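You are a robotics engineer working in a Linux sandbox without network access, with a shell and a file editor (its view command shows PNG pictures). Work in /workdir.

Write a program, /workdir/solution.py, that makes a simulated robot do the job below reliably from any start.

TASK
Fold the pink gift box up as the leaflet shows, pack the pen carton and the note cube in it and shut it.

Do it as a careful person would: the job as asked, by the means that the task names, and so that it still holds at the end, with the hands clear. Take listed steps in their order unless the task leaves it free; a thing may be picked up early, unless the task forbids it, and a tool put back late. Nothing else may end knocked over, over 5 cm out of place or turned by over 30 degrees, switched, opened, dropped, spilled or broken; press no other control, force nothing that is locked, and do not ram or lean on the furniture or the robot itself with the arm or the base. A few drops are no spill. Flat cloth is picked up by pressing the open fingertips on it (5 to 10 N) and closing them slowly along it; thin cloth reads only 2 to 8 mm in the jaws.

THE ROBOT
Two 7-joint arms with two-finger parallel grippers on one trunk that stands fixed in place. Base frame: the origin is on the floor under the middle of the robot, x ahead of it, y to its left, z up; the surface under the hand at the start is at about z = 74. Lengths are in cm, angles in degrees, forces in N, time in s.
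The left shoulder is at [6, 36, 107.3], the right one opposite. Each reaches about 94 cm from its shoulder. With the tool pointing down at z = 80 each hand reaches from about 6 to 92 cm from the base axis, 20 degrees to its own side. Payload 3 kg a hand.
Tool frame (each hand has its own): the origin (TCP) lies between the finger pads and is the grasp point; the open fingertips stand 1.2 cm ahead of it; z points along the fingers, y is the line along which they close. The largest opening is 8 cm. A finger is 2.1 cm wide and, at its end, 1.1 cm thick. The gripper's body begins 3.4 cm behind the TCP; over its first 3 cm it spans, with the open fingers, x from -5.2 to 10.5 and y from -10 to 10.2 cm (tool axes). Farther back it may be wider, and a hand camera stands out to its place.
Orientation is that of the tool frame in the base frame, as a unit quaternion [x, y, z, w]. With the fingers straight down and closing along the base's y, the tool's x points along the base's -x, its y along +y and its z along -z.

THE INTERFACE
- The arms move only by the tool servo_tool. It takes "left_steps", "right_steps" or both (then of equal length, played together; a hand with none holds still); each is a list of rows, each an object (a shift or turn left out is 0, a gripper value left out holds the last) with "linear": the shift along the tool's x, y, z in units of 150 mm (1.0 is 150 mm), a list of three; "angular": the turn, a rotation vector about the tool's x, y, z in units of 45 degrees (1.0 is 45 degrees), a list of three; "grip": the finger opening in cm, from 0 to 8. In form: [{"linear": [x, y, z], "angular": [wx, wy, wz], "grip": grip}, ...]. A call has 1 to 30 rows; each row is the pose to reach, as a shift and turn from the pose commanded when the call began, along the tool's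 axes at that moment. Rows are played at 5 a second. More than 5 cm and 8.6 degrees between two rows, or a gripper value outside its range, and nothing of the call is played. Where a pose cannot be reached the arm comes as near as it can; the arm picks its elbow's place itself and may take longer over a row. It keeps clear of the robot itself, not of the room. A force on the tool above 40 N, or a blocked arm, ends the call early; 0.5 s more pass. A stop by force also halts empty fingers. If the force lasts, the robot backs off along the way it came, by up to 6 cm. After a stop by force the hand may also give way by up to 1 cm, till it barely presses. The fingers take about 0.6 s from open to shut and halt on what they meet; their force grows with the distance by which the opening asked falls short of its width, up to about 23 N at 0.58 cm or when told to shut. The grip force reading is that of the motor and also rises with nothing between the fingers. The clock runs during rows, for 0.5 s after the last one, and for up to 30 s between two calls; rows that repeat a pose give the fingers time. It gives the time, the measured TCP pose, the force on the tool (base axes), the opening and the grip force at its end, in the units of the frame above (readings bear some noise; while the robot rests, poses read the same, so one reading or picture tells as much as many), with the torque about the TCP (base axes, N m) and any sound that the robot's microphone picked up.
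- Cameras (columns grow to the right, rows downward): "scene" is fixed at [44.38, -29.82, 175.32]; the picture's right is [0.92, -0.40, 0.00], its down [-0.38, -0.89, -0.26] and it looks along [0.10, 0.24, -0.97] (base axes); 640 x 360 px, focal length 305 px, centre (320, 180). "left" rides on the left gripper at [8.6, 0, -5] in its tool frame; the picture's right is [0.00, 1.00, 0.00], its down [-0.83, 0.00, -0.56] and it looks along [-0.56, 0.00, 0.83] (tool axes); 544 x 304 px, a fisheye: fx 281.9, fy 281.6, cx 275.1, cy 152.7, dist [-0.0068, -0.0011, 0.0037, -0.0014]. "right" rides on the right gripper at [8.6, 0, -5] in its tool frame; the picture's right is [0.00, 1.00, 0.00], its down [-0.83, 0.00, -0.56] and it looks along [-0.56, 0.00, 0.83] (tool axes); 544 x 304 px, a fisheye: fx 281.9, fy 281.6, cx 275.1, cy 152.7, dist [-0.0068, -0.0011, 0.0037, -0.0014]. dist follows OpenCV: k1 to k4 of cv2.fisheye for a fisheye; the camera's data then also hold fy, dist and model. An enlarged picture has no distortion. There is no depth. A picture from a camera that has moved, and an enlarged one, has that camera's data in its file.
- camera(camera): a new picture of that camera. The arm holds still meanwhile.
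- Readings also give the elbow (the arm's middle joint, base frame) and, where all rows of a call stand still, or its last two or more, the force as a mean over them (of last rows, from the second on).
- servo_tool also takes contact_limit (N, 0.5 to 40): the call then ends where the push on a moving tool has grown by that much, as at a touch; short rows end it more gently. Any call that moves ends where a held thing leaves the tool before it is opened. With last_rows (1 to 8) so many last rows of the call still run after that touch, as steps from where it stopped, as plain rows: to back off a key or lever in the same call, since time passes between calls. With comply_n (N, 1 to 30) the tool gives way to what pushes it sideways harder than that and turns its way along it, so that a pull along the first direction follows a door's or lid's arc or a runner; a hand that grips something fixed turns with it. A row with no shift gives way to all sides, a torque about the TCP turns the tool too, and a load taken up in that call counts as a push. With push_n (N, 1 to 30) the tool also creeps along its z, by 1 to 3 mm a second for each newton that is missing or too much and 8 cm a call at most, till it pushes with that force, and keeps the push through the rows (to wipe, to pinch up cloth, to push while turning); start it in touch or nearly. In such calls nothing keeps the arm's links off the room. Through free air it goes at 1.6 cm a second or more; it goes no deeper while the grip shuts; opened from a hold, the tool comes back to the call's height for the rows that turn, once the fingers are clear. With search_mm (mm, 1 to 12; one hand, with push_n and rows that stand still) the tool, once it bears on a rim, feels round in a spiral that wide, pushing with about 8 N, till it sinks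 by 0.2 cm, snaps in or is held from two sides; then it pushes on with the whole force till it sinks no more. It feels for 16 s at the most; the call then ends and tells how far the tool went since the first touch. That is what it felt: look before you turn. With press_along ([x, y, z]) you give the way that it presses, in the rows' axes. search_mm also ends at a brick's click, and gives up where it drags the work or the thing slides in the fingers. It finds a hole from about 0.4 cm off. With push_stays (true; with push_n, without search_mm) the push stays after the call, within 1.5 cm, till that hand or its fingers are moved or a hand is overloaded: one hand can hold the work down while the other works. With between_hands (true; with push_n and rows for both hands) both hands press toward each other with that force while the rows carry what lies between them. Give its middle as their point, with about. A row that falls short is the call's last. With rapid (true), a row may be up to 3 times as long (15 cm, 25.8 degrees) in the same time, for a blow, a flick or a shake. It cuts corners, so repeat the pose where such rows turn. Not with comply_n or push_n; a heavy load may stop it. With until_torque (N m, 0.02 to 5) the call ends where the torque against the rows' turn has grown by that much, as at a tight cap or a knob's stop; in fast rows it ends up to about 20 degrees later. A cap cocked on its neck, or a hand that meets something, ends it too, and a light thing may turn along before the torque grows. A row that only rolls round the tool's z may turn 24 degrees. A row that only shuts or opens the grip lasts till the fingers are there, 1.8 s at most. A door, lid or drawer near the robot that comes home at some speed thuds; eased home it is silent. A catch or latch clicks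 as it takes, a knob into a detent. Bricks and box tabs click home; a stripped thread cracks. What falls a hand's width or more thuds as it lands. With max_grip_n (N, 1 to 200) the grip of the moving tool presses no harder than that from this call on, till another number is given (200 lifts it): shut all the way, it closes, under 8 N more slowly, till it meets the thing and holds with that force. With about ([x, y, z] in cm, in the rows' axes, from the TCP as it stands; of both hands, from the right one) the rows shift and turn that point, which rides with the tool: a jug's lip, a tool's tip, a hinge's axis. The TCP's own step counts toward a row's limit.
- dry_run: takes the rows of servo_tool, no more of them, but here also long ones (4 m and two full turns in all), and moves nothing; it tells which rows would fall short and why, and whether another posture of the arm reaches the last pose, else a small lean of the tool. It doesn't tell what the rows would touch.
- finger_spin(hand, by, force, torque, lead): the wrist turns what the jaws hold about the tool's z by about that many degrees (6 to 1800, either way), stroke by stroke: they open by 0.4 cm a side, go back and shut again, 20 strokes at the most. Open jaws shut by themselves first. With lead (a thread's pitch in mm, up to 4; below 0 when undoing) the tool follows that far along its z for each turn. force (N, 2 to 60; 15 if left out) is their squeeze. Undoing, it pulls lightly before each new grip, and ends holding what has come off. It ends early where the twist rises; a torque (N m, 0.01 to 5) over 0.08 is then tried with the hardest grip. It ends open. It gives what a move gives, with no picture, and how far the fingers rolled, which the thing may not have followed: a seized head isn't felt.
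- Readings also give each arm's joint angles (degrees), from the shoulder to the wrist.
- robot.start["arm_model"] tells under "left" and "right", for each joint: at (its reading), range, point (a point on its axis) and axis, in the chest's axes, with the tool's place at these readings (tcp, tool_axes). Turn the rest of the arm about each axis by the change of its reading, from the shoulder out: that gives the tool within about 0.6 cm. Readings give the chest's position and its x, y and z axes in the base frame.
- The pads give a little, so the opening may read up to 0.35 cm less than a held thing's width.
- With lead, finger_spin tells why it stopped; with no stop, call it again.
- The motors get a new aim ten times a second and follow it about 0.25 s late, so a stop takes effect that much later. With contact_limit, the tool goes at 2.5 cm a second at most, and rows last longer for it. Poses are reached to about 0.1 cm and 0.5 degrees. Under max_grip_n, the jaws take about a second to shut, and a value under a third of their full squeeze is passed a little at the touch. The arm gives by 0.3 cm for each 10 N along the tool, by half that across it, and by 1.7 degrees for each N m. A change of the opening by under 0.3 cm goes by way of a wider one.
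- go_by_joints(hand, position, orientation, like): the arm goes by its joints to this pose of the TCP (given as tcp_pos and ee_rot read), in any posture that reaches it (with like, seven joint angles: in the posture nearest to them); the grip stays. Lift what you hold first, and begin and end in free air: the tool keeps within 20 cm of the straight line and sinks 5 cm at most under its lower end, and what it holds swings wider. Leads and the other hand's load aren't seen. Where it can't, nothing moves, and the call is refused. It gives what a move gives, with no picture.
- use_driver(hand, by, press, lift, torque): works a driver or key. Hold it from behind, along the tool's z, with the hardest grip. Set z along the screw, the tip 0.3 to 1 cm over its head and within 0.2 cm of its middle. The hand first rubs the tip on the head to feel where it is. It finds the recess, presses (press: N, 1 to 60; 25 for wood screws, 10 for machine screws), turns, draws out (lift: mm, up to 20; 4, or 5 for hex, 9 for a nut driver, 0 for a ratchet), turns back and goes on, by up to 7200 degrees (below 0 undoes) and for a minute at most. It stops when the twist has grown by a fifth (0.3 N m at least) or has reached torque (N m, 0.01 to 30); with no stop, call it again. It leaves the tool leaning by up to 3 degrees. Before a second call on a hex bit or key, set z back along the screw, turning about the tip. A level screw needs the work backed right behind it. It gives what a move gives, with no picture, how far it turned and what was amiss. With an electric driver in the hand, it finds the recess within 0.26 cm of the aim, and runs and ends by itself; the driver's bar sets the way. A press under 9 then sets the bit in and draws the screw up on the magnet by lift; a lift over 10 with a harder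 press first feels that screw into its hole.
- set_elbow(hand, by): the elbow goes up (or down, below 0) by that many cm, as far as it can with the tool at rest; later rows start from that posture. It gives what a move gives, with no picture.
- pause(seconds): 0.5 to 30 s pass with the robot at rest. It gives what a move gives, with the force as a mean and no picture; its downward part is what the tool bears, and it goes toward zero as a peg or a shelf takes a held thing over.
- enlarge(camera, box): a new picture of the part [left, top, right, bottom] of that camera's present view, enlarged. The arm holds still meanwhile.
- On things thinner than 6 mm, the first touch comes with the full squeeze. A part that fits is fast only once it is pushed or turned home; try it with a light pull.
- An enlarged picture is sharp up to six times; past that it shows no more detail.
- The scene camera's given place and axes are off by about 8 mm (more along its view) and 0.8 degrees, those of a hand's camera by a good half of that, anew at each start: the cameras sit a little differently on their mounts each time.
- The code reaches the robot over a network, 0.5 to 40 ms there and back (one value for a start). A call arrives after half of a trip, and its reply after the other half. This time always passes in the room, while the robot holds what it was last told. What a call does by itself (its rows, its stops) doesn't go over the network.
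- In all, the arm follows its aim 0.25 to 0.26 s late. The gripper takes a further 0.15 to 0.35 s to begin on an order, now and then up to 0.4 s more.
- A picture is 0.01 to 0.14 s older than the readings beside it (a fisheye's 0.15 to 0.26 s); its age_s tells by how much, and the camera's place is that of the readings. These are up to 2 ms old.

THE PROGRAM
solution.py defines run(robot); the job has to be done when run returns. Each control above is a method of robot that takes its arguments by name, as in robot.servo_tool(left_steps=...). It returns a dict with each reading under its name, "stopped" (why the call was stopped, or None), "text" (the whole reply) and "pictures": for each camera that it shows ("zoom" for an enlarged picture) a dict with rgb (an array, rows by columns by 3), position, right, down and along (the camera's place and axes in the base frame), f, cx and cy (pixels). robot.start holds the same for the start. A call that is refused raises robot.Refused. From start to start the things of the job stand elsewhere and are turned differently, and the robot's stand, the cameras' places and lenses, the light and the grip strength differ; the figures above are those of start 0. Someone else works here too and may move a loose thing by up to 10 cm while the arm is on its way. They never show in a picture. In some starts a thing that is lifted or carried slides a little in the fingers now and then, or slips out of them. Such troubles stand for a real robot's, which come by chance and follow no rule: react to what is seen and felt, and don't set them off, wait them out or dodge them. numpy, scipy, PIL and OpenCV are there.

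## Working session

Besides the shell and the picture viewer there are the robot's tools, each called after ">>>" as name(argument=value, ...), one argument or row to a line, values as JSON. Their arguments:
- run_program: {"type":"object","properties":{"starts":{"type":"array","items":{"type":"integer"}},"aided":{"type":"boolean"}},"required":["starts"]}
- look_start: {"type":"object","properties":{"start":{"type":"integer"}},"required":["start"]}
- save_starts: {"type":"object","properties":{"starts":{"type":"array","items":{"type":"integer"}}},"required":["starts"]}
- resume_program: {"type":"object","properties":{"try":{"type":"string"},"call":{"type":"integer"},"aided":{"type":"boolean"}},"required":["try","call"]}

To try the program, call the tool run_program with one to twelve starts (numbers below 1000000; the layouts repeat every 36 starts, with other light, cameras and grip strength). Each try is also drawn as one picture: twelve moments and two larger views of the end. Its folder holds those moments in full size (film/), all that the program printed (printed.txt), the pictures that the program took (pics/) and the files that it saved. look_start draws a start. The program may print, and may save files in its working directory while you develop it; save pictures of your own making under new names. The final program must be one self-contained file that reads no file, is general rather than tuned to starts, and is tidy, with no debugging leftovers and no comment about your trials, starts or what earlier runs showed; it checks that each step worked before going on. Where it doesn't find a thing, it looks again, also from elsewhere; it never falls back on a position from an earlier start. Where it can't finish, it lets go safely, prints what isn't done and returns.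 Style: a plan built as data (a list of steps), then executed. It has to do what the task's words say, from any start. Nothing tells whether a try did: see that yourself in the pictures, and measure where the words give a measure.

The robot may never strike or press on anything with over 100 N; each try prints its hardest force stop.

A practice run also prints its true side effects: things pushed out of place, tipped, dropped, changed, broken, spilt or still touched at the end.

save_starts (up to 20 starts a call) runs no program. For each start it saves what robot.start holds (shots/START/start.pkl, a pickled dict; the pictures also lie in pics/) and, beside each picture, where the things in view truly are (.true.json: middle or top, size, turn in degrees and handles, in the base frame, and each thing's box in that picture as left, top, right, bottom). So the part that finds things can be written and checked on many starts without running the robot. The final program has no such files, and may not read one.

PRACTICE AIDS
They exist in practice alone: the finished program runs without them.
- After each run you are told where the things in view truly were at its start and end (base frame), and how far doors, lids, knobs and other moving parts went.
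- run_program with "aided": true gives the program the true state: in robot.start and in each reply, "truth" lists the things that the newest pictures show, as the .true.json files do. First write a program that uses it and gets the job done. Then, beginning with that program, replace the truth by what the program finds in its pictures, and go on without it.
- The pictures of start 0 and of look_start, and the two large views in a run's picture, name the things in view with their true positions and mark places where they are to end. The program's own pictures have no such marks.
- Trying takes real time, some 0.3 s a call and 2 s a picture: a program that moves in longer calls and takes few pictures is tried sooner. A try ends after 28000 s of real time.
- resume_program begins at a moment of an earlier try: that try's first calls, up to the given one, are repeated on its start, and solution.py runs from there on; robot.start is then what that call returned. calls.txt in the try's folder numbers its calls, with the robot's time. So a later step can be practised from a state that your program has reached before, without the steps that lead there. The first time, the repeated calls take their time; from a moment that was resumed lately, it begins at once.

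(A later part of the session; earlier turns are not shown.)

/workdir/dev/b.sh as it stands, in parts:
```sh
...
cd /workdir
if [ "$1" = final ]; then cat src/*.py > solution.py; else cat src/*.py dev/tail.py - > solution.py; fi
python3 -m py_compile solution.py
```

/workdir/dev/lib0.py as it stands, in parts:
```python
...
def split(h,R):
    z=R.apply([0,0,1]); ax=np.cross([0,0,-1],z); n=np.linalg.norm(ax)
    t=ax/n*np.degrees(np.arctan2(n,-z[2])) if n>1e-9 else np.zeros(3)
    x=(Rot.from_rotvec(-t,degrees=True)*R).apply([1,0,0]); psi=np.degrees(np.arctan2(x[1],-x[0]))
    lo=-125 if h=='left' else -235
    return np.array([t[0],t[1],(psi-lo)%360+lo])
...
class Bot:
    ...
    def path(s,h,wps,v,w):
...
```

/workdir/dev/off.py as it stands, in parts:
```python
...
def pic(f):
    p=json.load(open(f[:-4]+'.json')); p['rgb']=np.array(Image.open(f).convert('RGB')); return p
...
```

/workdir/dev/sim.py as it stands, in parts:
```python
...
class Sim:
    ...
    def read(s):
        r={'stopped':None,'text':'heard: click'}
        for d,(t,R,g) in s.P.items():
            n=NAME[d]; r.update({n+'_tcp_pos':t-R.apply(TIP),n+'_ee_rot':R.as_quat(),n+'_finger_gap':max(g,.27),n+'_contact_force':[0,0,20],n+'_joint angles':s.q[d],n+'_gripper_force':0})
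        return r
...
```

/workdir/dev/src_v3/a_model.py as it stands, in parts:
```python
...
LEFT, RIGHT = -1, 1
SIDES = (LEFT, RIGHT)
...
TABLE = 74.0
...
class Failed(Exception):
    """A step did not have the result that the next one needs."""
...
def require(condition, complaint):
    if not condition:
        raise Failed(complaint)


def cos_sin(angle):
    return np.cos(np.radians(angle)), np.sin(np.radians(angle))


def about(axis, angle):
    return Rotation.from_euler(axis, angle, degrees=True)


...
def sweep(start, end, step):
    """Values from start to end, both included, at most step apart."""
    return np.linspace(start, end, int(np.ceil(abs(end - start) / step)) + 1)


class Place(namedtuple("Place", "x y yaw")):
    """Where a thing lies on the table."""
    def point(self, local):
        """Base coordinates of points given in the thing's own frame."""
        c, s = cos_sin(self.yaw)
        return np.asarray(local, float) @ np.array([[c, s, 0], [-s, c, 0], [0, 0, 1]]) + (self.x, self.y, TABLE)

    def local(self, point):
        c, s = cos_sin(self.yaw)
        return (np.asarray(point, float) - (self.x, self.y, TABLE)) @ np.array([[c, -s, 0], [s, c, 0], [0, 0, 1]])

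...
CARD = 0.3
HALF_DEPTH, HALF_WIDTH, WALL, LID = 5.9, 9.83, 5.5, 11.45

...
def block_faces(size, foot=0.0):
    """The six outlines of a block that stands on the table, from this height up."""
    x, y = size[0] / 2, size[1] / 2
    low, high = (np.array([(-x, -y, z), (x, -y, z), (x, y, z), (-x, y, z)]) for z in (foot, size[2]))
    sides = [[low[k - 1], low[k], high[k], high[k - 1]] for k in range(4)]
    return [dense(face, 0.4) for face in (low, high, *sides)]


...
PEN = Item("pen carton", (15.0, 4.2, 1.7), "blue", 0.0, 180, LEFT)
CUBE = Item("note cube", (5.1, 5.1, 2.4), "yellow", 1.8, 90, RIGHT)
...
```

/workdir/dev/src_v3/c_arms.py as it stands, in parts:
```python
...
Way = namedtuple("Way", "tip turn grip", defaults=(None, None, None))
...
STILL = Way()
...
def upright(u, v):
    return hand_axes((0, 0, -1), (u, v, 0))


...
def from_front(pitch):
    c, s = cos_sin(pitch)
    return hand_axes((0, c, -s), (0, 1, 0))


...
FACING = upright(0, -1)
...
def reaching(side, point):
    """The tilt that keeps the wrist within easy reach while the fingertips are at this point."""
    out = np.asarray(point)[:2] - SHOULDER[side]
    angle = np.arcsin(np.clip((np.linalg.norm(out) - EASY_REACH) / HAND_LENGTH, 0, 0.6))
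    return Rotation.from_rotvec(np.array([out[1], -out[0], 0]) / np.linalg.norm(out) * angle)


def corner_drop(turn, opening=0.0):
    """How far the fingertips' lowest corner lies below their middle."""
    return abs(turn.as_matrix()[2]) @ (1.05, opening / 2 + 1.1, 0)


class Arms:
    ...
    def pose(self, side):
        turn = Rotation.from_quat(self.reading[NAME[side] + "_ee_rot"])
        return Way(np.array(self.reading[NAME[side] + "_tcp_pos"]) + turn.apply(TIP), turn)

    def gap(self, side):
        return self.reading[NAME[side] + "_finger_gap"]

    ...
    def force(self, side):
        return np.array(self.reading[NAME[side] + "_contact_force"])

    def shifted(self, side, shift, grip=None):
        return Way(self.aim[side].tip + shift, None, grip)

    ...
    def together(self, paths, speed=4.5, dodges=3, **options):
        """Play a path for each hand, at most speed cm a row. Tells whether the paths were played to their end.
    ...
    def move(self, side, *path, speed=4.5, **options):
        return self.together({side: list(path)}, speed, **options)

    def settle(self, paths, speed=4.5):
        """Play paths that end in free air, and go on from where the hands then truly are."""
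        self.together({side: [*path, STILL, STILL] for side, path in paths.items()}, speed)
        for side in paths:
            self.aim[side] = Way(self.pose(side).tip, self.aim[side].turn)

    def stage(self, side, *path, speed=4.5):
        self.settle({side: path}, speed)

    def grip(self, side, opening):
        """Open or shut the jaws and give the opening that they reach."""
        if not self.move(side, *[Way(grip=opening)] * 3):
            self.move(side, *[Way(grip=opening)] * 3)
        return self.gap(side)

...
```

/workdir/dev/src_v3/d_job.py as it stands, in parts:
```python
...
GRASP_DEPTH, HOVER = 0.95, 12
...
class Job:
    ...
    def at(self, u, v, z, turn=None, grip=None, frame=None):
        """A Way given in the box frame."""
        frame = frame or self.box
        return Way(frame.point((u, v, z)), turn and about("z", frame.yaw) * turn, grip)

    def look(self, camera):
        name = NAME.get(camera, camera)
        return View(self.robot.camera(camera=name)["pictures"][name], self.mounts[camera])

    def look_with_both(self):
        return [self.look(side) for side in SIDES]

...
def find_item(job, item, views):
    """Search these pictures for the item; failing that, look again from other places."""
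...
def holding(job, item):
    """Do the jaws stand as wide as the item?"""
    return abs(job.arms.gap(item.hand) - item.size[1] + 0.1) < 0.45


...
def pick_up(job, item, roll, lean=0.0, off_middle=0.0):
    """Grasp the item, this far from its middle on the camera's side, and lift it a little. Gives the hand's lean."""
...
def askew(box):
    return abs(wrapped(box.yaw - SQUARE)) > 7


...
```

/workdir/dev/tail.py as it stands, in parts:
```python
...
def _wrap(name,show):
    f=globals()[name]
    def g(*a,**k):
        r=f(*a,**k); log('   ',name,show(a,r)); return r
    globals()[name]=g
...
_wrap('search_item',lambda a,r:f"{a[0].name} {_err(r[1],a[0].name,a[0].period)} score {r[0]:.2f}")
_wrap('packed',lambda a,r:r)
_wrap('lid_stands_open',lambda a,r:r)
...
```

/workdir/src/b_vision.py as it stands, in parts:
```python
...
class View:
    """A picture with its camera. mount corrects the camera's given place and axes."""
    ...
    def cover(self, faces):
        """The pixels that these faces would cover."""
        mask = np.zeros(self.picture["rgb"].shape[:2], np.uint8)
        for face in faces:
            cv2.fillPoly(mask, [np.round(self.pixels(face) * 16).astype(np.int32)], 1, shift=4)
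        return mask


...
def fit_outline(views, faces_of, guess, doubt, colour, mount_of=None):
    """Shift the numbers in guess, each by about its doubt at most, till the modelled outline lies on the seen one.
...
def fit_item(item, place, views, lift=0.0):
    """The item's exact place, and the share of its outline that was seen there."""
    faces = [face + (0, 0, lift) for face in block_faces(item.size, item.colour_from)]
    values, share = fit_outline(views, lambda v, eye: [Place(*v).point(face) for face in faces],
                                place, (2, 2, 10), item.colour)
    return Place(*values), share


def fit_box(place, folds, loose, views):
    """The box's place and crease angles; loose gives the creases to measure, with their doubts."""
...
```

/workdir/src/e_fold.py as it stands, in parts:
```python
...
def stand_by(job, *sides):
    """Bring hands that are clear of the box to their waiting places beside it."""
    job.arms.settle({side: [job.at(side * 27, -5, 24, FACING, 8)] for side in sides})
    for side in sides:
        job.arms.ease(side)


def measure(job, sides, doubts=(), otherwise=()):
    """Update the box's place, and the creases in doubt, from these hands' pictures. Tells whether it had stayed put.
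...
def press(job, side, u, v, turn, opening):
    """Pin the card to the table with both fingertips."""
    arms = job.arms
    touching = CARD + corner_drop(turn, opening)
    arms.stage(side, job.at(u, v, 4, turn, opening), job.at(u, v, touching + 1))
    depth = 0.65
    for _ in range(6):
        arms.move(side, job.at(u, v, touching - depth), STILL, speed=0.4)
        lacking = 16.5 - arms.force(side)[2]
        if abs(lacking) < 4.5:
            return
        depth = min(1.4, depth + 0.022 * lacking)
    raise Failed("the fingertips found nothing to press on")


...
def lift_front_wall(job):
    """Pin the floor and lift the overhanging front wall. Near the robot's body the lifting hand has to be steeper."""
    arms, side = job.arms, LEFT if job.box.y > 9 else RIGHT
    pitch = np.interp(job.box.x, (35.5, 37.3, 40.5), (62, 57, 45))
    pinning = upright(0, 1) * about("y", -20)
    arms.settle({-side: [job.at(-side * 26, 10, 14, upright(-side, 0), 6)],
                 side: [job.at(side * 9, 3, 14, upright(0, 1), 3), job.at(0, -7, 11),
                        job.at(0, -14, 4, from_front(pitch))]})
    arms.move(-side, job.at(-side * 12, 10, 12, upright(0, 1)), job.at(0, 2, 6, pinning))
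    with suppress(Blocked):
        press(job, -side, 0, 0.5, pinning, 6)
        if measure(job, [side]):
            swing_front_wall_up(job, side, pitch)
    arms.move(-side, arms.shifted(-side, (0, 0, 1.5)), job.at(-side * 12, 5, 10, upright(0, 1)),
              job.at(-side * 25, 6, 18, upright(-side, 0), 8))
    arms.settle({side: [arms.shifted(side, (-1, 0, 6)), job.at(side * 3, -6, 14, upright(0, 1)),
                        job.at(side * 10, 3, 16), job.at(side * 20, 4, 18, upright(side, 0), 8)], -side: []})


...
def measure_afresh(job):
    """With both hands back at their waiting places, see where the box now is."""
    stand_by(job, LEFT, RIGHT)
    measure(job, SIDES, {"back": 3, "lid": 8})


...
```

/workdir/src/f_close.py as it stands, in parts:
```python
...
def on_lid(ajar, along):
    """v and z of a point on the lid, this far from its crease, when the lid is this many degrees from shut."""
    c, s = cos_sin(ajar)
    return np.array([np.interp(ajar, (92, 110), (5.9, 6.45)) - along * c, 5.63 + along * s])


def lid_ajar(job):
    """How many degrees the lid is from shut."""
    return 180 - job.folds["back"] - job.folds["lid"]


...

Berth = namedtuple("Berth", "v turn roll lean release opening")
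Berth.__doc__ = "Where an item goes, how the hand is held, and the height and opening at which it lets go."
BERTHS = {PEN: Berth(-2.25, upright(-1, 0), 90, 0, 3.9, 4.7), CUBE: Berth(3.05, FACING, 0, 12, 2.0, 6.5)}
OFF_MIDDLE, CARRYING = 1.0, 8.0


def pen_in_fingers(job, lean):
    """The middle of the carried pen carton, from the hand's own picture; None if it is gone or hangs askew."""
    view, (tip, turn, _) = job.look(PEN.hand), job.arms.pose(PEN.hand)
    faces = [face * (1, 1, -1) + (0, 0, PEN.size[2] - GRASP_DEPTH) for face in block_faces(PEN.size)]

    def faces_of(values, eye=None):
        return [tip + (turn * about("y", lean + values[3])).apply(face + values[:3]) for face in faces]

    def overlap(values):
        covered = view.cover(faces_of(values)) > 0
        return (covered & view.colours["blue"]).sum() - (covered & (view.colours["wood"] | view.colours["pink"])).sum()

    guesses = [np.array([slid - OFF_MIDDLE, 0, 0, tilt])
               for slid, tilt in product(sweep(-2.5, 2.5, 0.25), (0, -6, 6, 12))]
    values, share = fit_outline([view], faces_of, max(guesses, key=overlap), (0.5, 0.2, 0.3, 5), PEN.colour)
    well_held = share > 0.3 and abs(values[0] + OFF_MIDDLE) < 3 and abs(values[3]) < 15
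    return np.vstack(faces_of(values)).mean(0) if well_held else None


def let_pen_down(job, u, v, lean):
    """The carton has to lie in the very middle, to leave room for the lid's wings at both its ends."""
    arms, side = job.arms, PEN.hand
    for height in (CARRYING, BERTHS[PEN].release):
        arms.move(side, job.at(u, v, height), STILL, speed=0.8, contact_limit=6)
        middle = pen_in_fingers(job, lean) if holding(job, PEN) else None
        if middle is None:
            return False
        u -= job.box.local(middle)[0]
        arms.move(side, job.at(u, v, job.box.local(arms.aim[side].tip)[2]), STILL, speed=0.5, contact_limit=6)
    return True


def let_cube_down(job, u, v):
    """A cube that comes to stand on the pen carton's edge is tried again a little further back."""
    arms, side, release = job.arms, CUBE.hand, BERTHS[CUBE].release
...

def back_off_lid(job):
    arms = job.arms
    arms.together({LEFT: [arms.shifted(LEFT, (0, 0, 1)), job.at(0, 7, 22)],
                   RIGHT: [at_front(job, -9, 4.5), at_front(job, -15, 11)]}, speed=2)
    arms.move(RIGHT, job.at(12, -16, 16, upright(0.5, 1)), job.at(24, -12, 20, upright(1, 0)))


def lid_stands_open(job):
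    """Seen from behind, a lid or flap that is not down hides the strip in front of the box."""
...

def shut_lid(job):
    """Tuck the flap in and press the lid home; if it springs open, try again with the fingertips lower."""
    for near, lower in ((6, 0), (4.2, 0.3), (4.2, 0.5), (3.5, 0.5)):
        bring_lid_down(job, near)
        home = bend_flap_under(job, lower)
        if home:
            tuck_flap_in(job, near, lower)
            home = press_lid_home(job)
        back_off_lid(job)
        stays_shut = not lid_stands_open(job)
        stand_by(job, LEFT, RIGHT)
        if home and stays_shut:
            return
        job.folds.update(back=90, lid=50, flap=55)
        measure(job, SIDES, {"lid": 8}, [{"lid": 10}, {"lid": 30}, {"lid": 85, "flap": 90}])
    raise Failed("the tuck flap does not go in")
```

```bash
cd /workdir; cat > /tmp/t1.py <<'P'
import sys,re,glob
sys.path.insert(0,'/workdir/dev')
from off import *
ims=[]
for d in sorted(glob.glob('runs/09[689]_*')):
    L=open(d+'/log.txt').read().split('\n'); last=0; out=[]
    for l in L:
        m=re.match(r'[ !] #(\d+)',l)
        if m: last=int(m[1])
        if 'pen_in_fingers' in l:
            f=d+'/pics/%03d_left.png'%(last+1)
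            try: v=View(pic(f),np.zeros(6))
            except Exception as e: out.append('?'); continue
            b=v.colours['blue'][:,220:330].mean(1)
            out.append((round(float(b[:4].mean()),2),int(np.argmax(b>0.5))))
            if 'start78' in d or 'start77' in d: ims.append(v.picture['rgb'])
    print(d,out)
Image.fromarray(np.vstack([np.hstack(ims[:2]),np.hstack(ims[2:4])])).save('/tmp/a.png')
P
python3 /tmp/t1.py
```

```text
runs/096_start23 ['?', '?']
runs/096_start31 ['?', '?']
runs/096_start50 ['?', '?']
runs/096_start55 ['?', '?']
runs/096_start57 ['?', '?']
runs/096_start63 ['?', '?']
runs/098_start112 ['?', '?']
runs/098_start113 ['?', '?']
runs/098_start119 ['?', (0.0, 0)]
runs/098_start121 ['?', '?']
runs/098_start76 []
runs/099_start76 [(0.0, 0), '?']
runs/099_start77 ['?', '?']
runs/099_start78 ['?', '?']
runs/099_start79 ['?', '?']
runs/099_start80 []
runs/099_start81 ['?', '?']
runs/099_start82 ['?', '?']
runs/099_start83 ['?', '?']
runs/099_start84 ['?', '?']Traceback (most recent call last):
  File "/tmp/t1.py", line 18, in <module>
    Image.fromarray(np.vstack([np.hstack(ims[:2]),np.hstack(ims[2:4])])).save('/tmp/a.png')
                               ~~~~~~~~~^^^^^^^^^
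    return _nx.concatenate(arrs, 1, dtype=dtype, casting=casting)
           ~~~~~~~~~~~~~~~^^^^^^^^^^^^^^^^^^^^^^^^^^^^^^^^^^^^^^^
ValueError: need at least one array to concatenate
```

View /tmp/a.png

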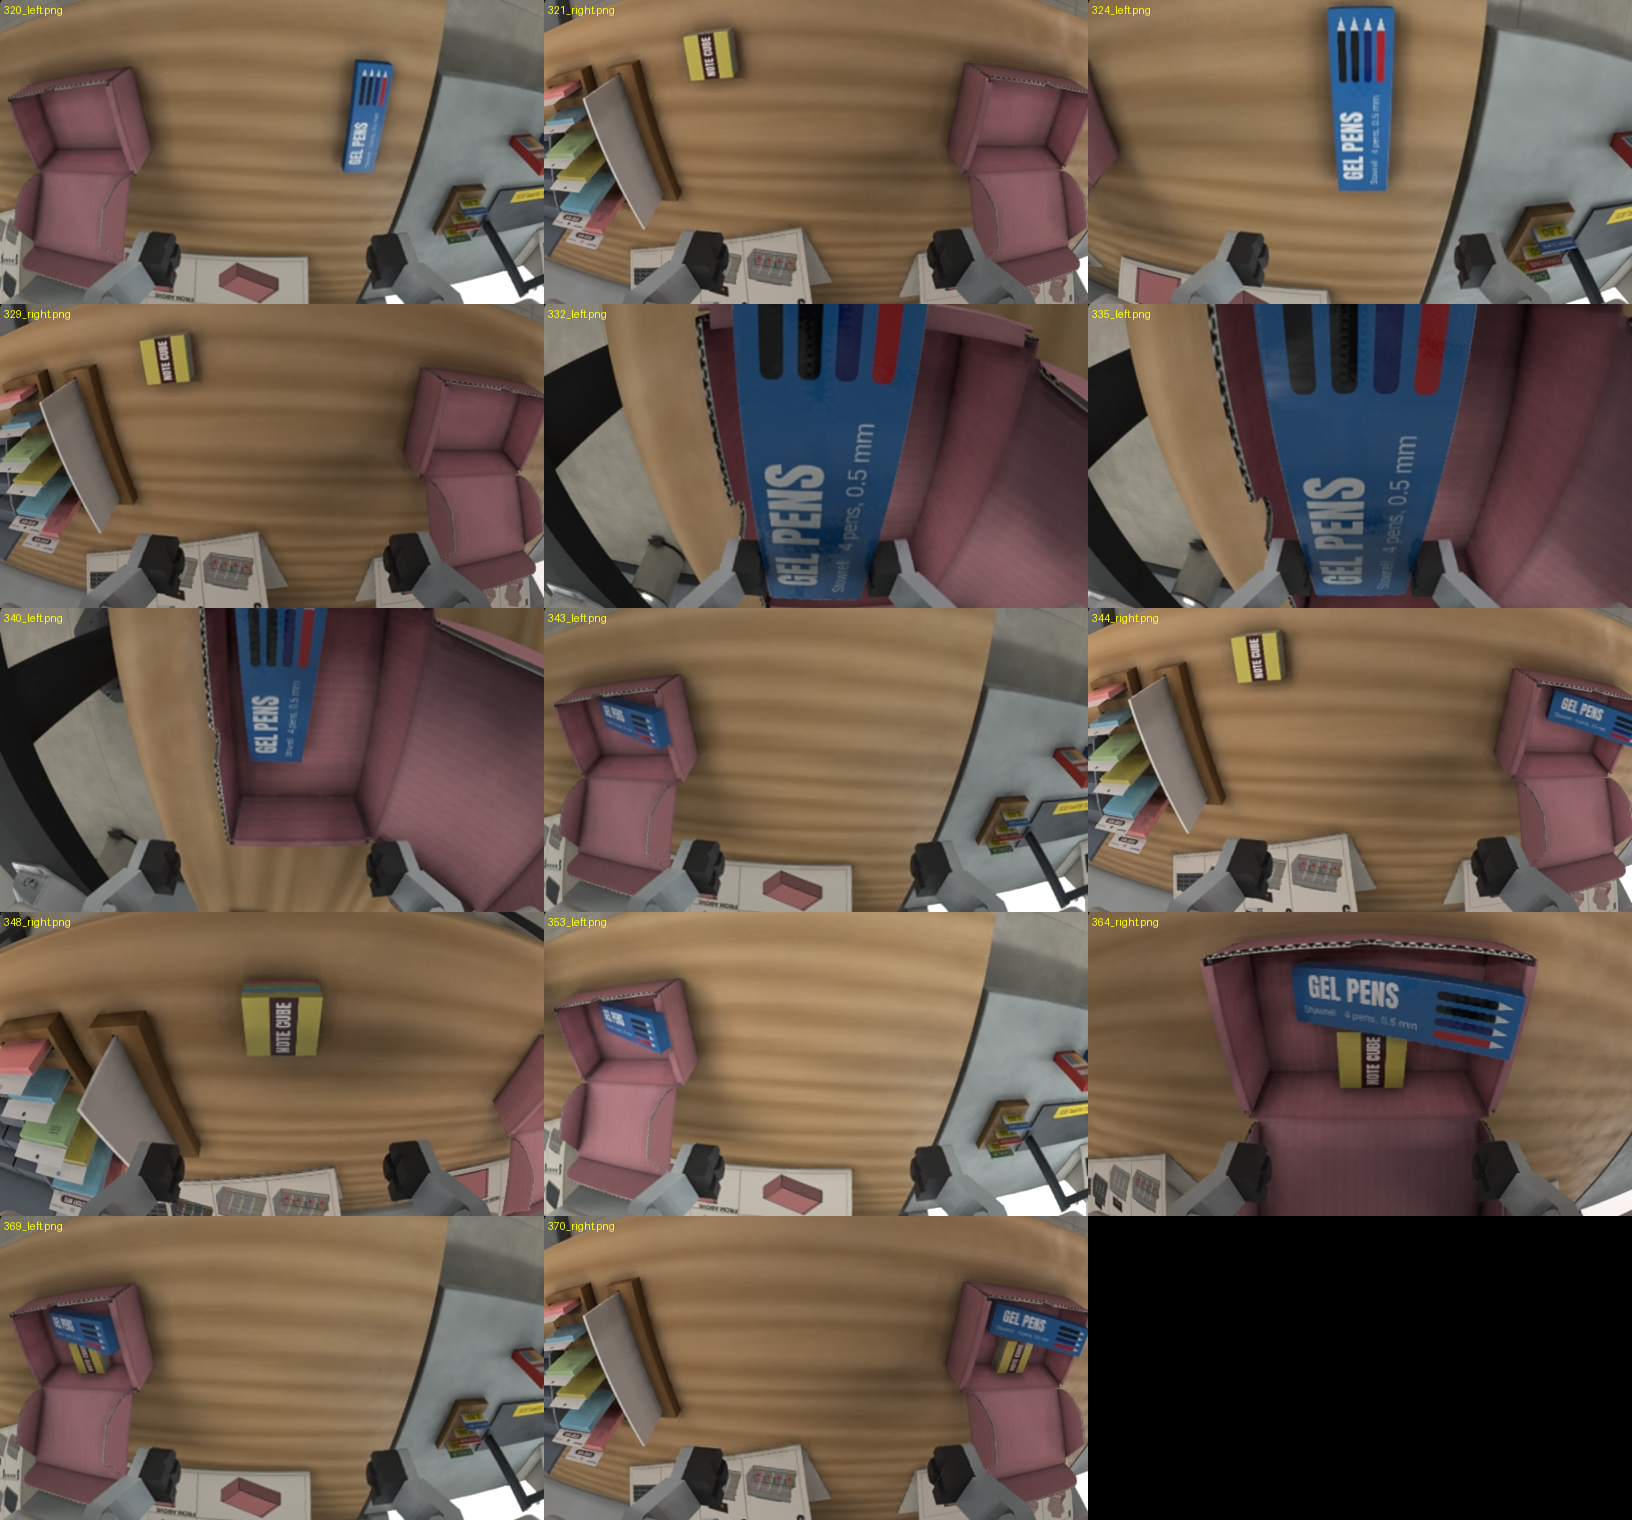

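```bash
cd /workdir; cat > /tmp/t1.py <<'P'
import sys,re,glob
sys.path.insert(0,'/workdir/dev')
from off import *
for d in sorted(glob.glob('runs/09[5-9]_*')):
    out=[]
    for f in sorted(glob.glob(d+'/pics/*left.png')):
        n=int(os.path.basename(f)[:3])
        if n<280: continue
        p=pic(f)
        if not 9<p['position'][2]-74<15.5 or p['along'][2]>-0.7: continue
        v=View(p,np.zeros(6)); b=v.colours['blue'][:,200:350].mean(1)
        if b[200:260].mean()<.3: continue
        out.append((n,round(float(b[:4].mean()),2),int(np.argmax(b>0.3))))
    print(d[5:],out)
P
python3 /tmp/t1.py | cut -c1-110
```

```text
095_start100 [(338, 0.0, 96), (341, 0.0, 105)]
095_start101 [(322, 0.0, 84), (325, 0.0, 97)]
095_start102 [(323, 0.0, 76), (326, 0.0, 88)]
095_start103 [(324, 0.0, 67), (327, 0.0, 75)]
095_start104 [(313, 0.0, 59), (316, 0.0, 69)]
095_start105 [(333, 0.0, 51), (336, 0.0, 53)]
095_start106 [(314, 0.0, 60), (317, 0.0, 75)]
095_start107 [(334, 0.0, 81), (337, 0.0, 97)]
095_start108 [(317, 0.0, 72), (320, 0.0, 74)]
095_start109 [(330, 0.0, 45), (333, 0.0, 49)]
095_start110 [(342, 0.0, 68), (345, 0.0, 70)]
095_start111 [(345, 0.0, 83), (348, 0.0, 96)]
096_start23 [(317, 0.0, 69), (320, 0.0, 75)]
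096_start31 [(323, 0.0, 45), (327, 0.0, 56)]
096_start50 [(311, 0.0, 71), (315, 0.0, 74)]
096_start55 [(325, 0.0, 71), (328, 0.0, 78)]
096_start57 [(330, 0.0, 78), (334, 0.0, 94)]
096_start63 [(314, 0.0, 68), (317, 0.0, 70)]
097_start112 [(349, 0.0, 59), (352, 0.0, 65)]
097_start113 [(338, 0.0, 77), (341, 0.0, 85)]
097_start114 [(331, 0.0, 56), (334, 0.0, 70)]
097_start115 [(335, 0.0, 70), (338, 0.0, 79)]
097_start116 [(315, 0.0, 93), (318, 0.0, 96)]
097_start117 [(337, 0.0, 70), (340, 0.0, 82)]
097_start118 [(329, 0.0, 64), (332, 0.0, 67)]
097_start119 [(341, 0.0, 75), (344, 0.0, 82)]
097_start120 [(316, 0.0, 89), (320, 0.0, 94)]
097_start121 [(318, 0.0, 45), (321, 0.0, 59)]
097_start122 [(310, 0.0, 69), (314, 0.0, 75)]
097_start123 [(329, 0.0, 80), (332, 0.0, 89)]
098_start112 [(348, 0.0, 60), (351, 0.0, 64)]
098_start113 [(339, 0.0, 68), (342, 0.0, 79)]
098_start119 [(330, 0.0, 71), (333, 0.0, 75)]
098_start121 [(316, 0.0, 49), (319, 0.0, 62)]
098_start76 []
099_start76 [(356, 0.0, 45), (360, 0.0, 56)]
099_start77 [(337, 0.0, 85), (340, 0.0, 95)]
099_start78 [(332, 0.59, 0), (335, 0.55, 0)]
099_start79 [(335, 0.0, 82), (338, 0.0, 95)]
099_start80 []
099_start81 [(328, 0.0, 61), (331, 0.0, 76)]
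099_start82 [(338, 0.0, 81), (341, 0.0, 84)]
099_start83 [(325, 0.0, 83), (328, 0.0, 87)]
099_start84 [(313, 0.0, 54), (316, 0.0, 63)]
```

```bash
cd /workdir; python3 - <<'P'
import re
def sub(f,a,b):
    s=open(f).read(); assert s.count(a)==1,(f,a,s.count(a)); open(f,'w').write(s.replace(a,b))
sub('src/e_fold.py','''        arms.move(side, job.at(u, v, touching - depth), STILL, speed=0.4)
''','''        with suppress(Blocked):
            arms.move(side, job.at(u, v, touching - depth), STILL, speed=0.4)
''')
sub('src/c_arms.py','''    def gap(self, side):
''','''    def height(self, side):
        return self.pose(side).tip[2] - TABLE

    def gap(self, side):
''')
s=open('src/f_close.py').read()
a=s.index('Berth = namedtuple'); 
s=s[:a]+'''Berth = namedtuple("Berth", "v turn roll lean release opening")
Berth.__doc__ = "Where an item goes, how the hand is held, and the height and opening at which it lets go."
BERTHS = {PEN: Berth(-2.25, upright(-1, 0), 90, 0, 3.9, 4.7), CUBE: Berth(3.05, FACING, 0, 12, 2.0, 6.5)}
OFF_MIDDLE, CARRYING = 1.0, 8.0


def pen_in_fingers(job, lean):
    """The middle of the carried pen carton, from the hand's own picture; None if it has slid far or hangs askew."""
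    view, (tip, turn, _) = job.look(PEN.hand), job.arms.pose(PEN.hand)
    faces = [face * (1, 1, -1) + (0, 0, PEN.size[2] - GRASP_DEPTH) for face in block_faces(PEN.size)]

    def faces_of(values, eye=None):
        return [tip + (turn * about("y", lean + values[3])).apply(face + values[:3]) for face in faces]

    def overlap(values):
        covered = view.cover(faces_of(values)) > 0
        return (covered & view.colours["blue"]).sum() - (covered & (view.colours["wood"] | view.colours["pink"])).sum()

    guesses = [np.array([slid - OFF_MIDDLE, 0, 0, tilt])
               for slid, tilt in product(sweep(-5, 2, 0.25), (0, -6, 6, 12))]
    values, share = fit_outline([view], faces_of, max(guesses, key=overlap), (0.5, 0.2, 0.3, 5), PEN.colour)
    end_in_view = view.colours["blue"][:4, 200:350].mean() < 0.15
    well_held = end_in_view and share > 0.3 and abs(values[0] + OFF_MIDDLE) < 2 and abs(values[3]) < 15
    return np.vstack(faces_of(values)).mean(0) if well_held else None


def let_pen_down(job, u, v, lean):
    """The carton has to lie in the very middle, to leave room for the lid's wings at both its ends."""
    arms, side, release = job.arms, PEN.hand, BERTHS[PEN].release
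    for height in (CARRYING, release):
        arms.move(side, job.at(u, v, height), STILL, speed=0.8, contact_limit=6)
        middle = pen_in_fingers(job, lean) if holding(job, PEN) else None
        if middle is None:
            return False
        u -= job.box.local(middle)[0]
        arms.move(side, job.at(u, v, arms.aim[side].tip[2] - TABLE), STILL, speed=0.5, contact_limit=6)
    return arms.height(side) < release + 0.9


def let_cube_down(job, u, v):
    """A cube that comes to stand on the pen carton's edge is tried again a little further back."""
    arms, side, release = job.arms, CUBE.hand, BERTHS[CUBE].release
    for further in (0, 0.3, 0.6):
        if arms.height(side) > release + 0.6 and holding(job, CUBE):
            arms.move(side, job.at(u, v + further, min(arms.height(side) + 0.4, CARRYING)), STILL, speed=0.8)
            arms.move(side, job.at(u, v + further, release), STILL, speed=0.8, contact_limit=6)
        if arms.height(side) > release + 2.3:
            return False
    return holding(job, CUBE)


def lower_into_box(job, item, lean):
    """Carry the held item in from the front and let it down over its berth. Tells whether it got there."""
    arms, side, berth = job.arms, item.hand, BERTHS[item]
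    u, v, _ = (0, berth.v, 0) + OFF_MIDDLE * berth.turn.apply([1, 0, 0])
    turn = berth.turn * about("y", -lean)
    if not arms.move(side, job.at(side * 25, -8, 4.5, turn), job.at(side * 21, -8, CARRYING), speed=3.5):
        return False
    measure(job, [-side])
    arms.stage(side, job.at(0, -8, CARRYING), job.at(u, v, CARRYING), speed=3.5)
    return let_pen_down(job, u, v, lean) if item is PEN else let_cube_down(job, u, v)


def put_back(job, item, source):
    """Carry a badly held item back to where it was picked up, and lay it down to be grasped anew."""
    arms, side = job.arms, item.hand
    u, v, _ = job.box.local(arms.aim[side].tip)
    way_out = job.at(u, v, CARRYING + 1), job.at(u, -8, CARRYING + 1), job.at(side * 25, -8, CARRYING + 1)
    if arms.move(side, *way_out, source, speed=3):
        arms.move(side, Way(np.append(source.tip[:2], TABLE + item.size[2] - GRASP_DEPTH)), speed=1, contact_limit=6)
    arms.grip(side, 8)
    arms.move(side, arms.shifted(side, (0, 0, 10)))


def view_from_above(job, item):
    """Draw the open hand out of the box, take a picture of the berth, and find the box again."""
    arms, side = job.arms, item.hand
    arms.move(side, arms.shifted(side, (0, 0, 5)), speed=1.5)
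    u, v, _ = job.box.local(arms.aim[side].tip)
    if abs(u) > 4 or v < -4:
        arms.move(side, job.at(u, min(v, -2), 24))
    arms.stage(side, job.at(0, -2.5 * (item is PEN), 14, BERTHS[item].turn, 8))
    view = job.look(side)
    arms.move(side, job.at(0, -9, 16), job.at(side * 27, -9, 22))
    measure_afresh(job)
    return view


def seen_on_berth(job, item, view):
    """How far to the side the item lies from its berth; None if this picture does not show it on the box's floor."""
    place, share = fit_item(item, Place(*job.box.point((0, BERTHS[item].v, 0))[:2], job.box.yaw), [view], CARD)
    u, v, _ = job.box.local((place.x, place.y, 0))
    top = view.cover([place.point(block_faces(item.size)[1])]) > 0
    inside = abs(u) < 9.5 - item.size[0] / 2 and abs(v) < 6.6 - item.size[1] / 2
    flat = item is CUBE or share > 0.55
    return u if inside and flat and view.colours[item.colour][top].mean() > 0.2 else None


def centre_pen(job, u):
    """Draw the pen carton from this place to the middle, with shut fingertips on its top."""
    arms, v, top = job.arms, BERTHS[PEN].v, CARD + PEN.size[2]
    arms.move(LEFT, job.at(-10, -9, 16, FACING, 0), job.at(u, v, 12))
    arms.stage(LEFT, job.at(u, v, top + 1))
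    arms.move(LEFT, job.at(u, v, top - 0.3), STILL, speed=0.2, contact_limit=2.5)
    arms.move(LEFT, arms.shifted(LEFT, job.box.point((0, v, 0)) - job.box.point((u, v, 0))), STILL, speed=0.2, push_n=3)
    arms.aim[LEFT] = arms.pose(LEFT)


def pack(job, item):
    """Put the item on its berth in the box, and fetch it again if it slides in the fingers or is lost on the way."""
    arms, side, berth = job.arms, item.hand, BERTHS[item]
    for _ in range(6):
        lean = pick_up(job, item, berth.roll, berth.lean, OFF_MIDDLE)
        source = arms.aim[side]
        if not lower_into_box(job, item, lean) and holding(job, item):
            put_back(job, item, source)
            continue
        arms.grip(side, berth.opening)
        u = seen_on_berth(job, item, view_from_above(job, item))
        for _ in range(3):
            if item is PEN and u is not None and abs(u) > 0.6:
                centre_pen(job, u)
                u = seen_on_berth(job, item, view_from_above(job, item))
        if u is not None:
            return
        job.items[item] = find_item(job, item, job.look_with_both() + [job.look("scene")])
        u, v, _ = job.box.local((*job.items[item][:2], 0))
        require(abs(u) > 12 or abs(v) > 8, f"the {item.name} has come to lie badly in the box")
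    raise Failed(f"the {item.name} keeps slipping from the fingers")


# ---------------------------------------------------------------- shutting the lid

def behind_lid(job, ajar, gap=0.0):
    """Shut fingertips that push the lid from behind: on its far edge at first, then nearer its crease."""
    (c, s), (lean_c, lean_s) = cos_sin(ajar), cos_sin(15)
    face = on_lid(ajar, np.interp(ajar, (47, 55, 72, 80), (6, 7, 11, LID))) + (CARD / 2 + gap) * np.array([s, c])
    tip = face + 1.05 * np.array([lean_c, -lean_s])
    tip -= np.interp(ajar, (67, 80), (0, 0.9)) * np.array([lean_s, lean_c])
    way = job.at(0, *tip, upright(0, 1) * about("y", -15), 0)
    return way._replace(turn=reaching(LEFT, job.box.point((0, tip[0] + 3.5, 0))) * way.turn)


def at_front(job, v, z):
    """Fingertips that point at the box from the front, one on either side of the front wall's notch."""
    return job.at(0, v, z, from_front(35), 4)


def bring_lid_down(job):
    """With the right hand as a stop on the front wall, push the lid till it is two thirds shut."""
    arms, ajar = job.arms, max(lid_ajar(job) + 3, 55)
    start = behind_lid(job, ajar, gap=1.5)
    arms.together({LEFT: [job.at(-24, 8, 27, upright(-1, 1), 0), job.at(-12, 17, 27, upright(0, 1)),
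                          start._replace(tip=np.append(start.tip[:2], TABLE + 25))],
                   RIGHT: [job.at(22, -14, 18, upright(1, 0), 4), job.at(10, -16, 14, upright(0.3, 1)),
                           at_front(job, -14, 7)]})
    arms.settle({LEFT: [start], RIGHT: [at_front(job, -8, 6.2)]}, speed=3)
    arms.move(RIGHT, at_front(job, -6.2, 5.7))
    arms.move(LEFT, *(behind_lid(job, angle) for angle in sweep(ajar, 35, 4)), STILL)
    arms.move(RIGHT, at_front(job, -7.5, 6.1), at_front(job, -12, 6.5), at_front(job, -12, 13), STILL, speed=2)
    job.folds.update(back=90, lid=54, flap=max(50, job.folds["flap"] - 5))
    measure(job, [RIGHT], {"lid": 3, "flap": 8})


def bend_flap_under(job, lower):
    """Bend the flap under from the front, this much lower than usual. Tells whether the box stayed about where it was.

    The fingertips keep sliding up the flap, which presses the lid against the other hand and so holds the box.
    A flap that already hangs down is met on its edge, so that the lid is not dragged along.
    """
    def depth_seen():
        place, _, _ = fit_box(job.box, job.folds, {"lid": 3}, [job.look(LEFT)])
        return job.box.local((place.x, place.y, 0))[1]

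    before, ajar = depth_seen(), lid_ajar(job)
    edge = on_lid(ajar, LID)[1] - FLAP * cos_sin(job.folds["flap"] - ajar)[1]
    depths = -9.2, -8.6, -7.6, -6.6, -5.85, -5.3, -4.42
    heights = np.array([13, 12.6, 11.2, 10.05 - lower / 2, 9.3 - lower / 1.2, 8.95 - lower, 8.95 - lower])
    heights = np.minimum(heights, max(edge - 0.4, 9)) if lower else heights
    job.arms.move(RIGHT, at_front(job, -11, heights[0]), speed=2)
    job.arms.move(RIGHT, *(at_front(job, *spot) for spot in zip(depths, heights)), STILL, speed=0.4, contact_limit=18)
    slid = np.clip(depth_seen() - before, 0, 3)
    job.box = Place(*job.box.point((0, slid, 0))[:2], job.box.yaw)
    return slid < 0.4


def tuck_flap_in(job, lower):
    """Lower the bent flap behind the front wall with both hands, and let it go once its edge is well inside."""
    arms, stages = job.arms, (10, 17, 22.5, 28.5, 35)
    for ajar in sweep(35, 19, 1.2), sweep(19, 10, 1.2):
        depths = np.interp(ajar, stages, (-6.3, -5.35, -5.02, -4.75, -4.42))
        heights = np.interp(ajar, stages, (6.85, 6.85, 7.3 - lower / 3, 8.05 - lower / 1.5, 8.95 - lower))
        arms.together({LEFT: [behind_lid(job, angle) for angle in ajar],
                       RIGHT: [at_front(job, *spot) for spot in zip(depths, heights)]}, contact_limit=16)
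    arms.move(RIGHT, at_front(job, -9, 7), at_front(job, -9, 4), speed=1, contact_limit=16)


def press_lid_home(job):
    """Press the lid down and push the front wall upright. Tells whether the lid came to bear on the box."""
    arms = job.arms
    shut = WALL + CARD / 2 + corner_drop(arms.aim[LEFT].turn)
    for _ in range(3):
        arms.move(LEFT, job.at(0, -0.3, shut - 0.5), speed=0.25, contact_limit=16)
        home = arms.height(LEFT) < shut + 0.3 and arms.force(LEFT)[2] > 4
        if home or arms.force(LEFT)[2] > 12:
            break
    arms.move(RIGHT, at_front(job, -6.6, 4), STILL, STILL, speed=0.4, contact_limit=5)
    return home


'''+s[s.index('def back_off_lid'):s.index('def shut_lid')]+'''def shut_lid(job):
    """Tuck the flap in and press the lid home; if it springs open, try again with the fingertips lower."""
    for lower, insist in ((0, False), (0.3, False), (0.5, True), (0.7, True)):
        bring_lid_down(job)
        home = bend_flap_under(job, lower) or insist
        if home:
            tuck_flap_in(job, lower)
            home = press_lid_home(job)
        back_off_lid(job)
        stays_shut = not lid_stands_open(job)
        stand_by(job, LEFT, RIGHT)
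        if home and stays_shut:
            return
        job.folds.update(back=90, lid=50, flap=60)
        measure(job, SIDES, {"lid": 8}, [{"lid": 10}, {"lid": 30}, {"lid": 85, "flap": 90}])
    raise Failed("the tuck flap does not go in")
'''
open('src/f_close.py','w').write(s)
sub('src/a_model.py','HALF_DEPTH, HALF_WIDTH, WALL, LID = 5.9, 9.83, 5.5, 11.45','HALF_DEPTH, HALF_WIDTH, WALL, LID, FLAP = 5.9, 9.83, 5.5, 11.45, 4.87')
sub('dev/tail.py',"_wrap('packed',lambda a,r:r)","_wrap('seen_on_berth',lambda a,r:r)\n_wrap('bend_flap_under',lambda a,r:r)")
P
grep -n "def measure_afresh" -A10 src/*.py; grep -h -A12 "== 30" runs/098_start11[23]/log.txt | grep " r(" | tail -8;  grep -h "== 30" -A22 runs/09[689]*/log.txt | grep -E "r\(-?0\.[0-9],[12]\.[0-9],[1-6]" | cut -c1-70 | awk '{print $2,$3,$4,$5}' | sort | uniq -c | sort -k2 | head -40
```

```text
src/e_fold.py:296:def measure_afresh(job):
src/e_fold.py-297-    """With both hands back at their waiting places, see where the box now is."""
src/e_fold.py-298-    stand_by(job, LEFT, RIGHT)
src/e_fold.py-299-    measure(job, SIDES, {"back": 3, "lid": 8})
src/e_fold.py-300-
src/e_fold.py-301-
src/e_fold.py-302-# ---------------------------------------------------------------- the sides
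src/e_fold.py-303-
src/e_fold.py-304-def at_ear(job, side, end, angle, wall, opening):
src/e_fold.py-305-    """One finger outside an ear that stands at this angle. end is -1 for the front ear, 1 for the back ear."""
src/e_fold.py-306-    (wall_c, wall_s), (c, s) = cos_sin(wall), cos_sin(angle)
  #310 r(39.1,-2.3,12.9) g7.96 
  #312 r(39.0,-0.8,1.4) g7.96 
  #313 r(39.0,-0.8,1.4) g4.99 
  #314 r(38.9,-0.9,4.4) g4.99 
  #315 r(21.0,-8.2,8.2) g4.99 
  #317 r(-0.1,1.9,7.9) g4.99 
  #318 r(0.0,2.0,8.1) g4.99 
  #319 r(0.0,2.1,2.2) g4.99 
      1 r(-0.0,2.0,2.0) F[1 -2 2]
      1 r(-0.0,2.0,2.0) F[1 0 4]
      1 r(-0.0,2.0,2.0) F[2 0 2]
      1 r(-0.0,2.0,2.0) g6.48  
      1 r(-0.0,2.0,6.9) g6.45  
      1 r(-0.0,2.1,2.0) g5.05 box(52.8, 0.3,
      1 r(-0.0,2.2,4.0) g5.02 TOUCH 
      1 r(-0.0,2.3,3.7) g5.02 TOUCH 
      1 r(-0.0,2.3,4.4) g5.02  
      1 r(-0.1,1.9,2.0) F[-1 0 4]
      1 r(-0.1,1.9,2.0) g4.94  
      1 r(-0.1,1.9,2.0) g5.0  
      1 r(-0.1,2.0,2.0) g6.49  
      1 r(-0.1,2.0,2.1) g5.0  
      1 r(-0.1,2.0,2.1) g6.49  
      1 r(-0.1,2.1,2.0) F[1 -1 4]
      1 r(-0.1,2.1,2.0) g4.99  
      1 r(-0.1,2.1,2.0) g6.52  
      1 r(-0.1,2.2,2.0) F[0 0 3]
      1 r(-0.1,2.2,2.0) F[2 0 2]
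      1 r(-0.2,2.7,3.7) g5.02 TOUCH box(55.4,
      1 r(-0.2,2.7,3.7) g6.5  
      1 r(0.0,1.8,2.0) g5.01  
      1 r(0.0,1.8,2.0) g6.53  
      2 r(0.0,1.9,6.9) g6.49  
      1 r(0.0,1.9,6.9) g6.51  
      1 r(0.0,2.0,2.0) g5.02  
      1 r(0.0,2.0,2.0) g6.51  
      1 r(0.0,2.1,2.0) F[1 0 3]
      1 r(0.0,2.1,2.0) g5.0  
      1 r(0.0,2.1,2.2) g4.99  
      1 r(0.0,2.1,2.2) g6.52  
      1 r(0.0,2.2,2.3) g4.98  
      1 r(0.0,2.2,2.3) g6.49  
      1 r(0.0,2.2,6.8) g6.53  
      1 r(0.0,2.2,6.9) g6.51  
      1 r(0.0,2.7,4.2) g5.02  
      1 r(0.1,1.8,2.1) g4.99  
      1 r(0.1,1.8,2.1) g6.49  
      1 r(0.1,1.9,2.0) F[0 0 2]
```

```bash
cd /workdir; grep -h -B1 "STATE down" runs/099_start{77,82,83,84}/log.txt | grep -v '^--' | sed -E 's/.*share/share/; s/STATE down.* (l=[-0-9]+).*(tf=[-0-9]+)/\1 \2/' | paste - - ; grep -A45 "TRY outside" runs/099_start84/log.txt | cut -c1-150 | grep -v -E "r\(2[34]|l\(-1[56]|l\(-2[67]"
```

```text
share 0.86 {'lid': 55, 'flap': 49}	    l=55 tf=48
share 0.78 {'lid': 71, 'flap': 81}	    l=82 tf=95
share 0.77 {'lid': 70, 'flap': 80}	    l=86 tf=92
share 0.83 {'lid': 70, 'flap': 81}	    l=92 tf=87
share 0.83 {'lid': 56, 'flap': 48}	    l=57 tf=46
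share 0.79 {'lid': 68, 'flap': 78}	    l=80 tf=96
share 0.83 {'lid': 72, 'flap': 106}	    l=84 tf=93
share 0.80 {'lid': 68, 'flap': 79}	    l=93 tf=87
share 0.80 {'lid': 55, 'flap': 52}	    l=58 tf=48
share 0.76 {'lid': 69, 'flap': 78}	    l=80 tf=95
share 0.55 {'lid': 54, 'flap': 50}	    l=87 tf=91
share 0.53 {'lid': 75, 'flap': 13}	    l=93 tf=86
share 0.84 {'lid': 53, 'flap': 47}	    l=51 tf=48
share 0.79 {'lid': 68, 'flap': 78}	    l=66 tf=101
share 0.77 {'lid': 55, 'flap': 61}	    l=52 tf=66
share 0.74 {'lid': 57, 'flap': 50}	    l=54 tf=52
  TRY outside
  #363 l(0.1,4.1,25.2) g0.0 r(0.0,-14.0,7.1) g3.97 
  #364 l(-0.1,4.1,12.0) g0.0 r(0.1,-8.1,6.4) g3.97 
  #365 r(-0.0,-6.3,5.6) g3.97 box(61.7, 9.1, -90.0, 0) 
  #366 l(0.1,2.1,8.9) g0.0 l=53
  #367 r(-0.1,-11.8,12.9) g3.97 box(61.6, 9.1, -91.0, 0) 
    fit_box [61.6 9 -90.7] err [0 -0.1 0.3] share 0.75 {'lid': 56, 'flap': 63}
  #369 r(-0.1,-13.9,3.9) g3.97 
  #370 l(0.0,1.0,6.7) F[1 0 4] g0.0 l=79
  #371 l(0.0,0.2,6.3) F[0 4 14] g0.0 box(60.8, 9.1, -91.0, 0) l=85 tf=50
    STATE box(60.8, 9.1, -91.0, 0) bw=91 fw=89 lbe=90 liw=98 llw=95 lwt=81 l=85 rbe=90 riw=98 rlw=94 rwt=81 tf=50
  #372 l(-0.1,3.1,11.9) g0.0 l=50 tf=52
  #373 l(0.1,7.0,21.9) g0.0 r(-0.1,-14.9,10.8) g3.97 
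  #377 r(27.0,-4.9,23.8) g7.99 
    fit_box [61 9.1 -91.1] err [0.1 0 -0.1] share 0.96 {'lid': 51}
    fit_box [61.1 9.1 -91.1] err [0.2 0 -0.1] share 0.86 {'lid': 37}
  TRY 4.2 0.0 last
  #380 l(0.1,4.2,24.9) g0.0 r(0.1,-13.9,6.8) g3.98 
  #381 l(-0.2,4.2,12.2) g0.0 r(0.0,-7.8,6.1) g3.98 
  #382 r(-0.1,-6.2,5.6) g3.98 
  #383 l(0.1,3.5,7.9) F[0 1 3] g0.0 l=53
  #384 r(-0.1,-12.1,13.0) g3.98 
    fit_box [61 8.9 -91.1] err [0 -0.1 -0.1] share 0.74 {'lid': 57, 'flap': 50}
    STATE down box(61.0, 9.0, -91.0, 0) bw=91 fw=89 lbe=90 liw=98 llw=95 lwt=81 l=54 rbe=90 riw=98 rlw=94 rwt=81 tf=52
    fit_box [60.9 9.1 -90.9] err [-0.1 0.1 0.1] share 0.72 {'lid': 57}
  #387 [lF[-1 4 4]] r(-0.0,-4.7,8.9) F[0 -5 0] g3.99 box(61.7, 9.0, -92.0, 0) l=56 tf=101
    fit_box [61.7 9.1 -91.5] err [0 0.1 0.5] share 0.71 {'lid': 59}
    bend_flap_under False
    STATE bent box(61.7, 9.0, -92.0, 0) bw=91 fw=89 lbe=90 liw=98 llw=95 lwt=81 l=56 rbe=90 riw=98 rlw=94 rwt=81 tf=101
  #389 l(0.1,2.8,6.3) F[0 1 6] g0.0 r(0.0,-6.4,6.9) g3.98 box(62.7, 8.9, -91.0, 0) l=84 tf=63
  #390 [lF[0 0 6]] r(-0.0,-9.1,4.0) g3.98 
  #391 l(0.3,0.5,6.3) F[-1 0 6] g0.0 TOUCH box(60.5, 8.9, -92.0, 0) fw=91 tf=55
  #392 r(-0.1,-8.0,4.1) g3.98 TOUCH box(61.2, 8.9, -91.0, 0) tf=66
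    press_lid_home False
  #393 l(-0.1,7.2,22.1) g0.0 r(0.1,-15.1,10.8) g3.98 l=52
  #395 l(-0.1,7.2,22.1) g7.98 
    lid_stands_open True
== END 398 871.0 box(61.2, 8.9, -91.0, 0) lbe=90 liw=98 llw=95 low=90 lwt=81 l=52 rfe=90 riw=98 rlw=94 row=90 rwt=81 tf=66
```

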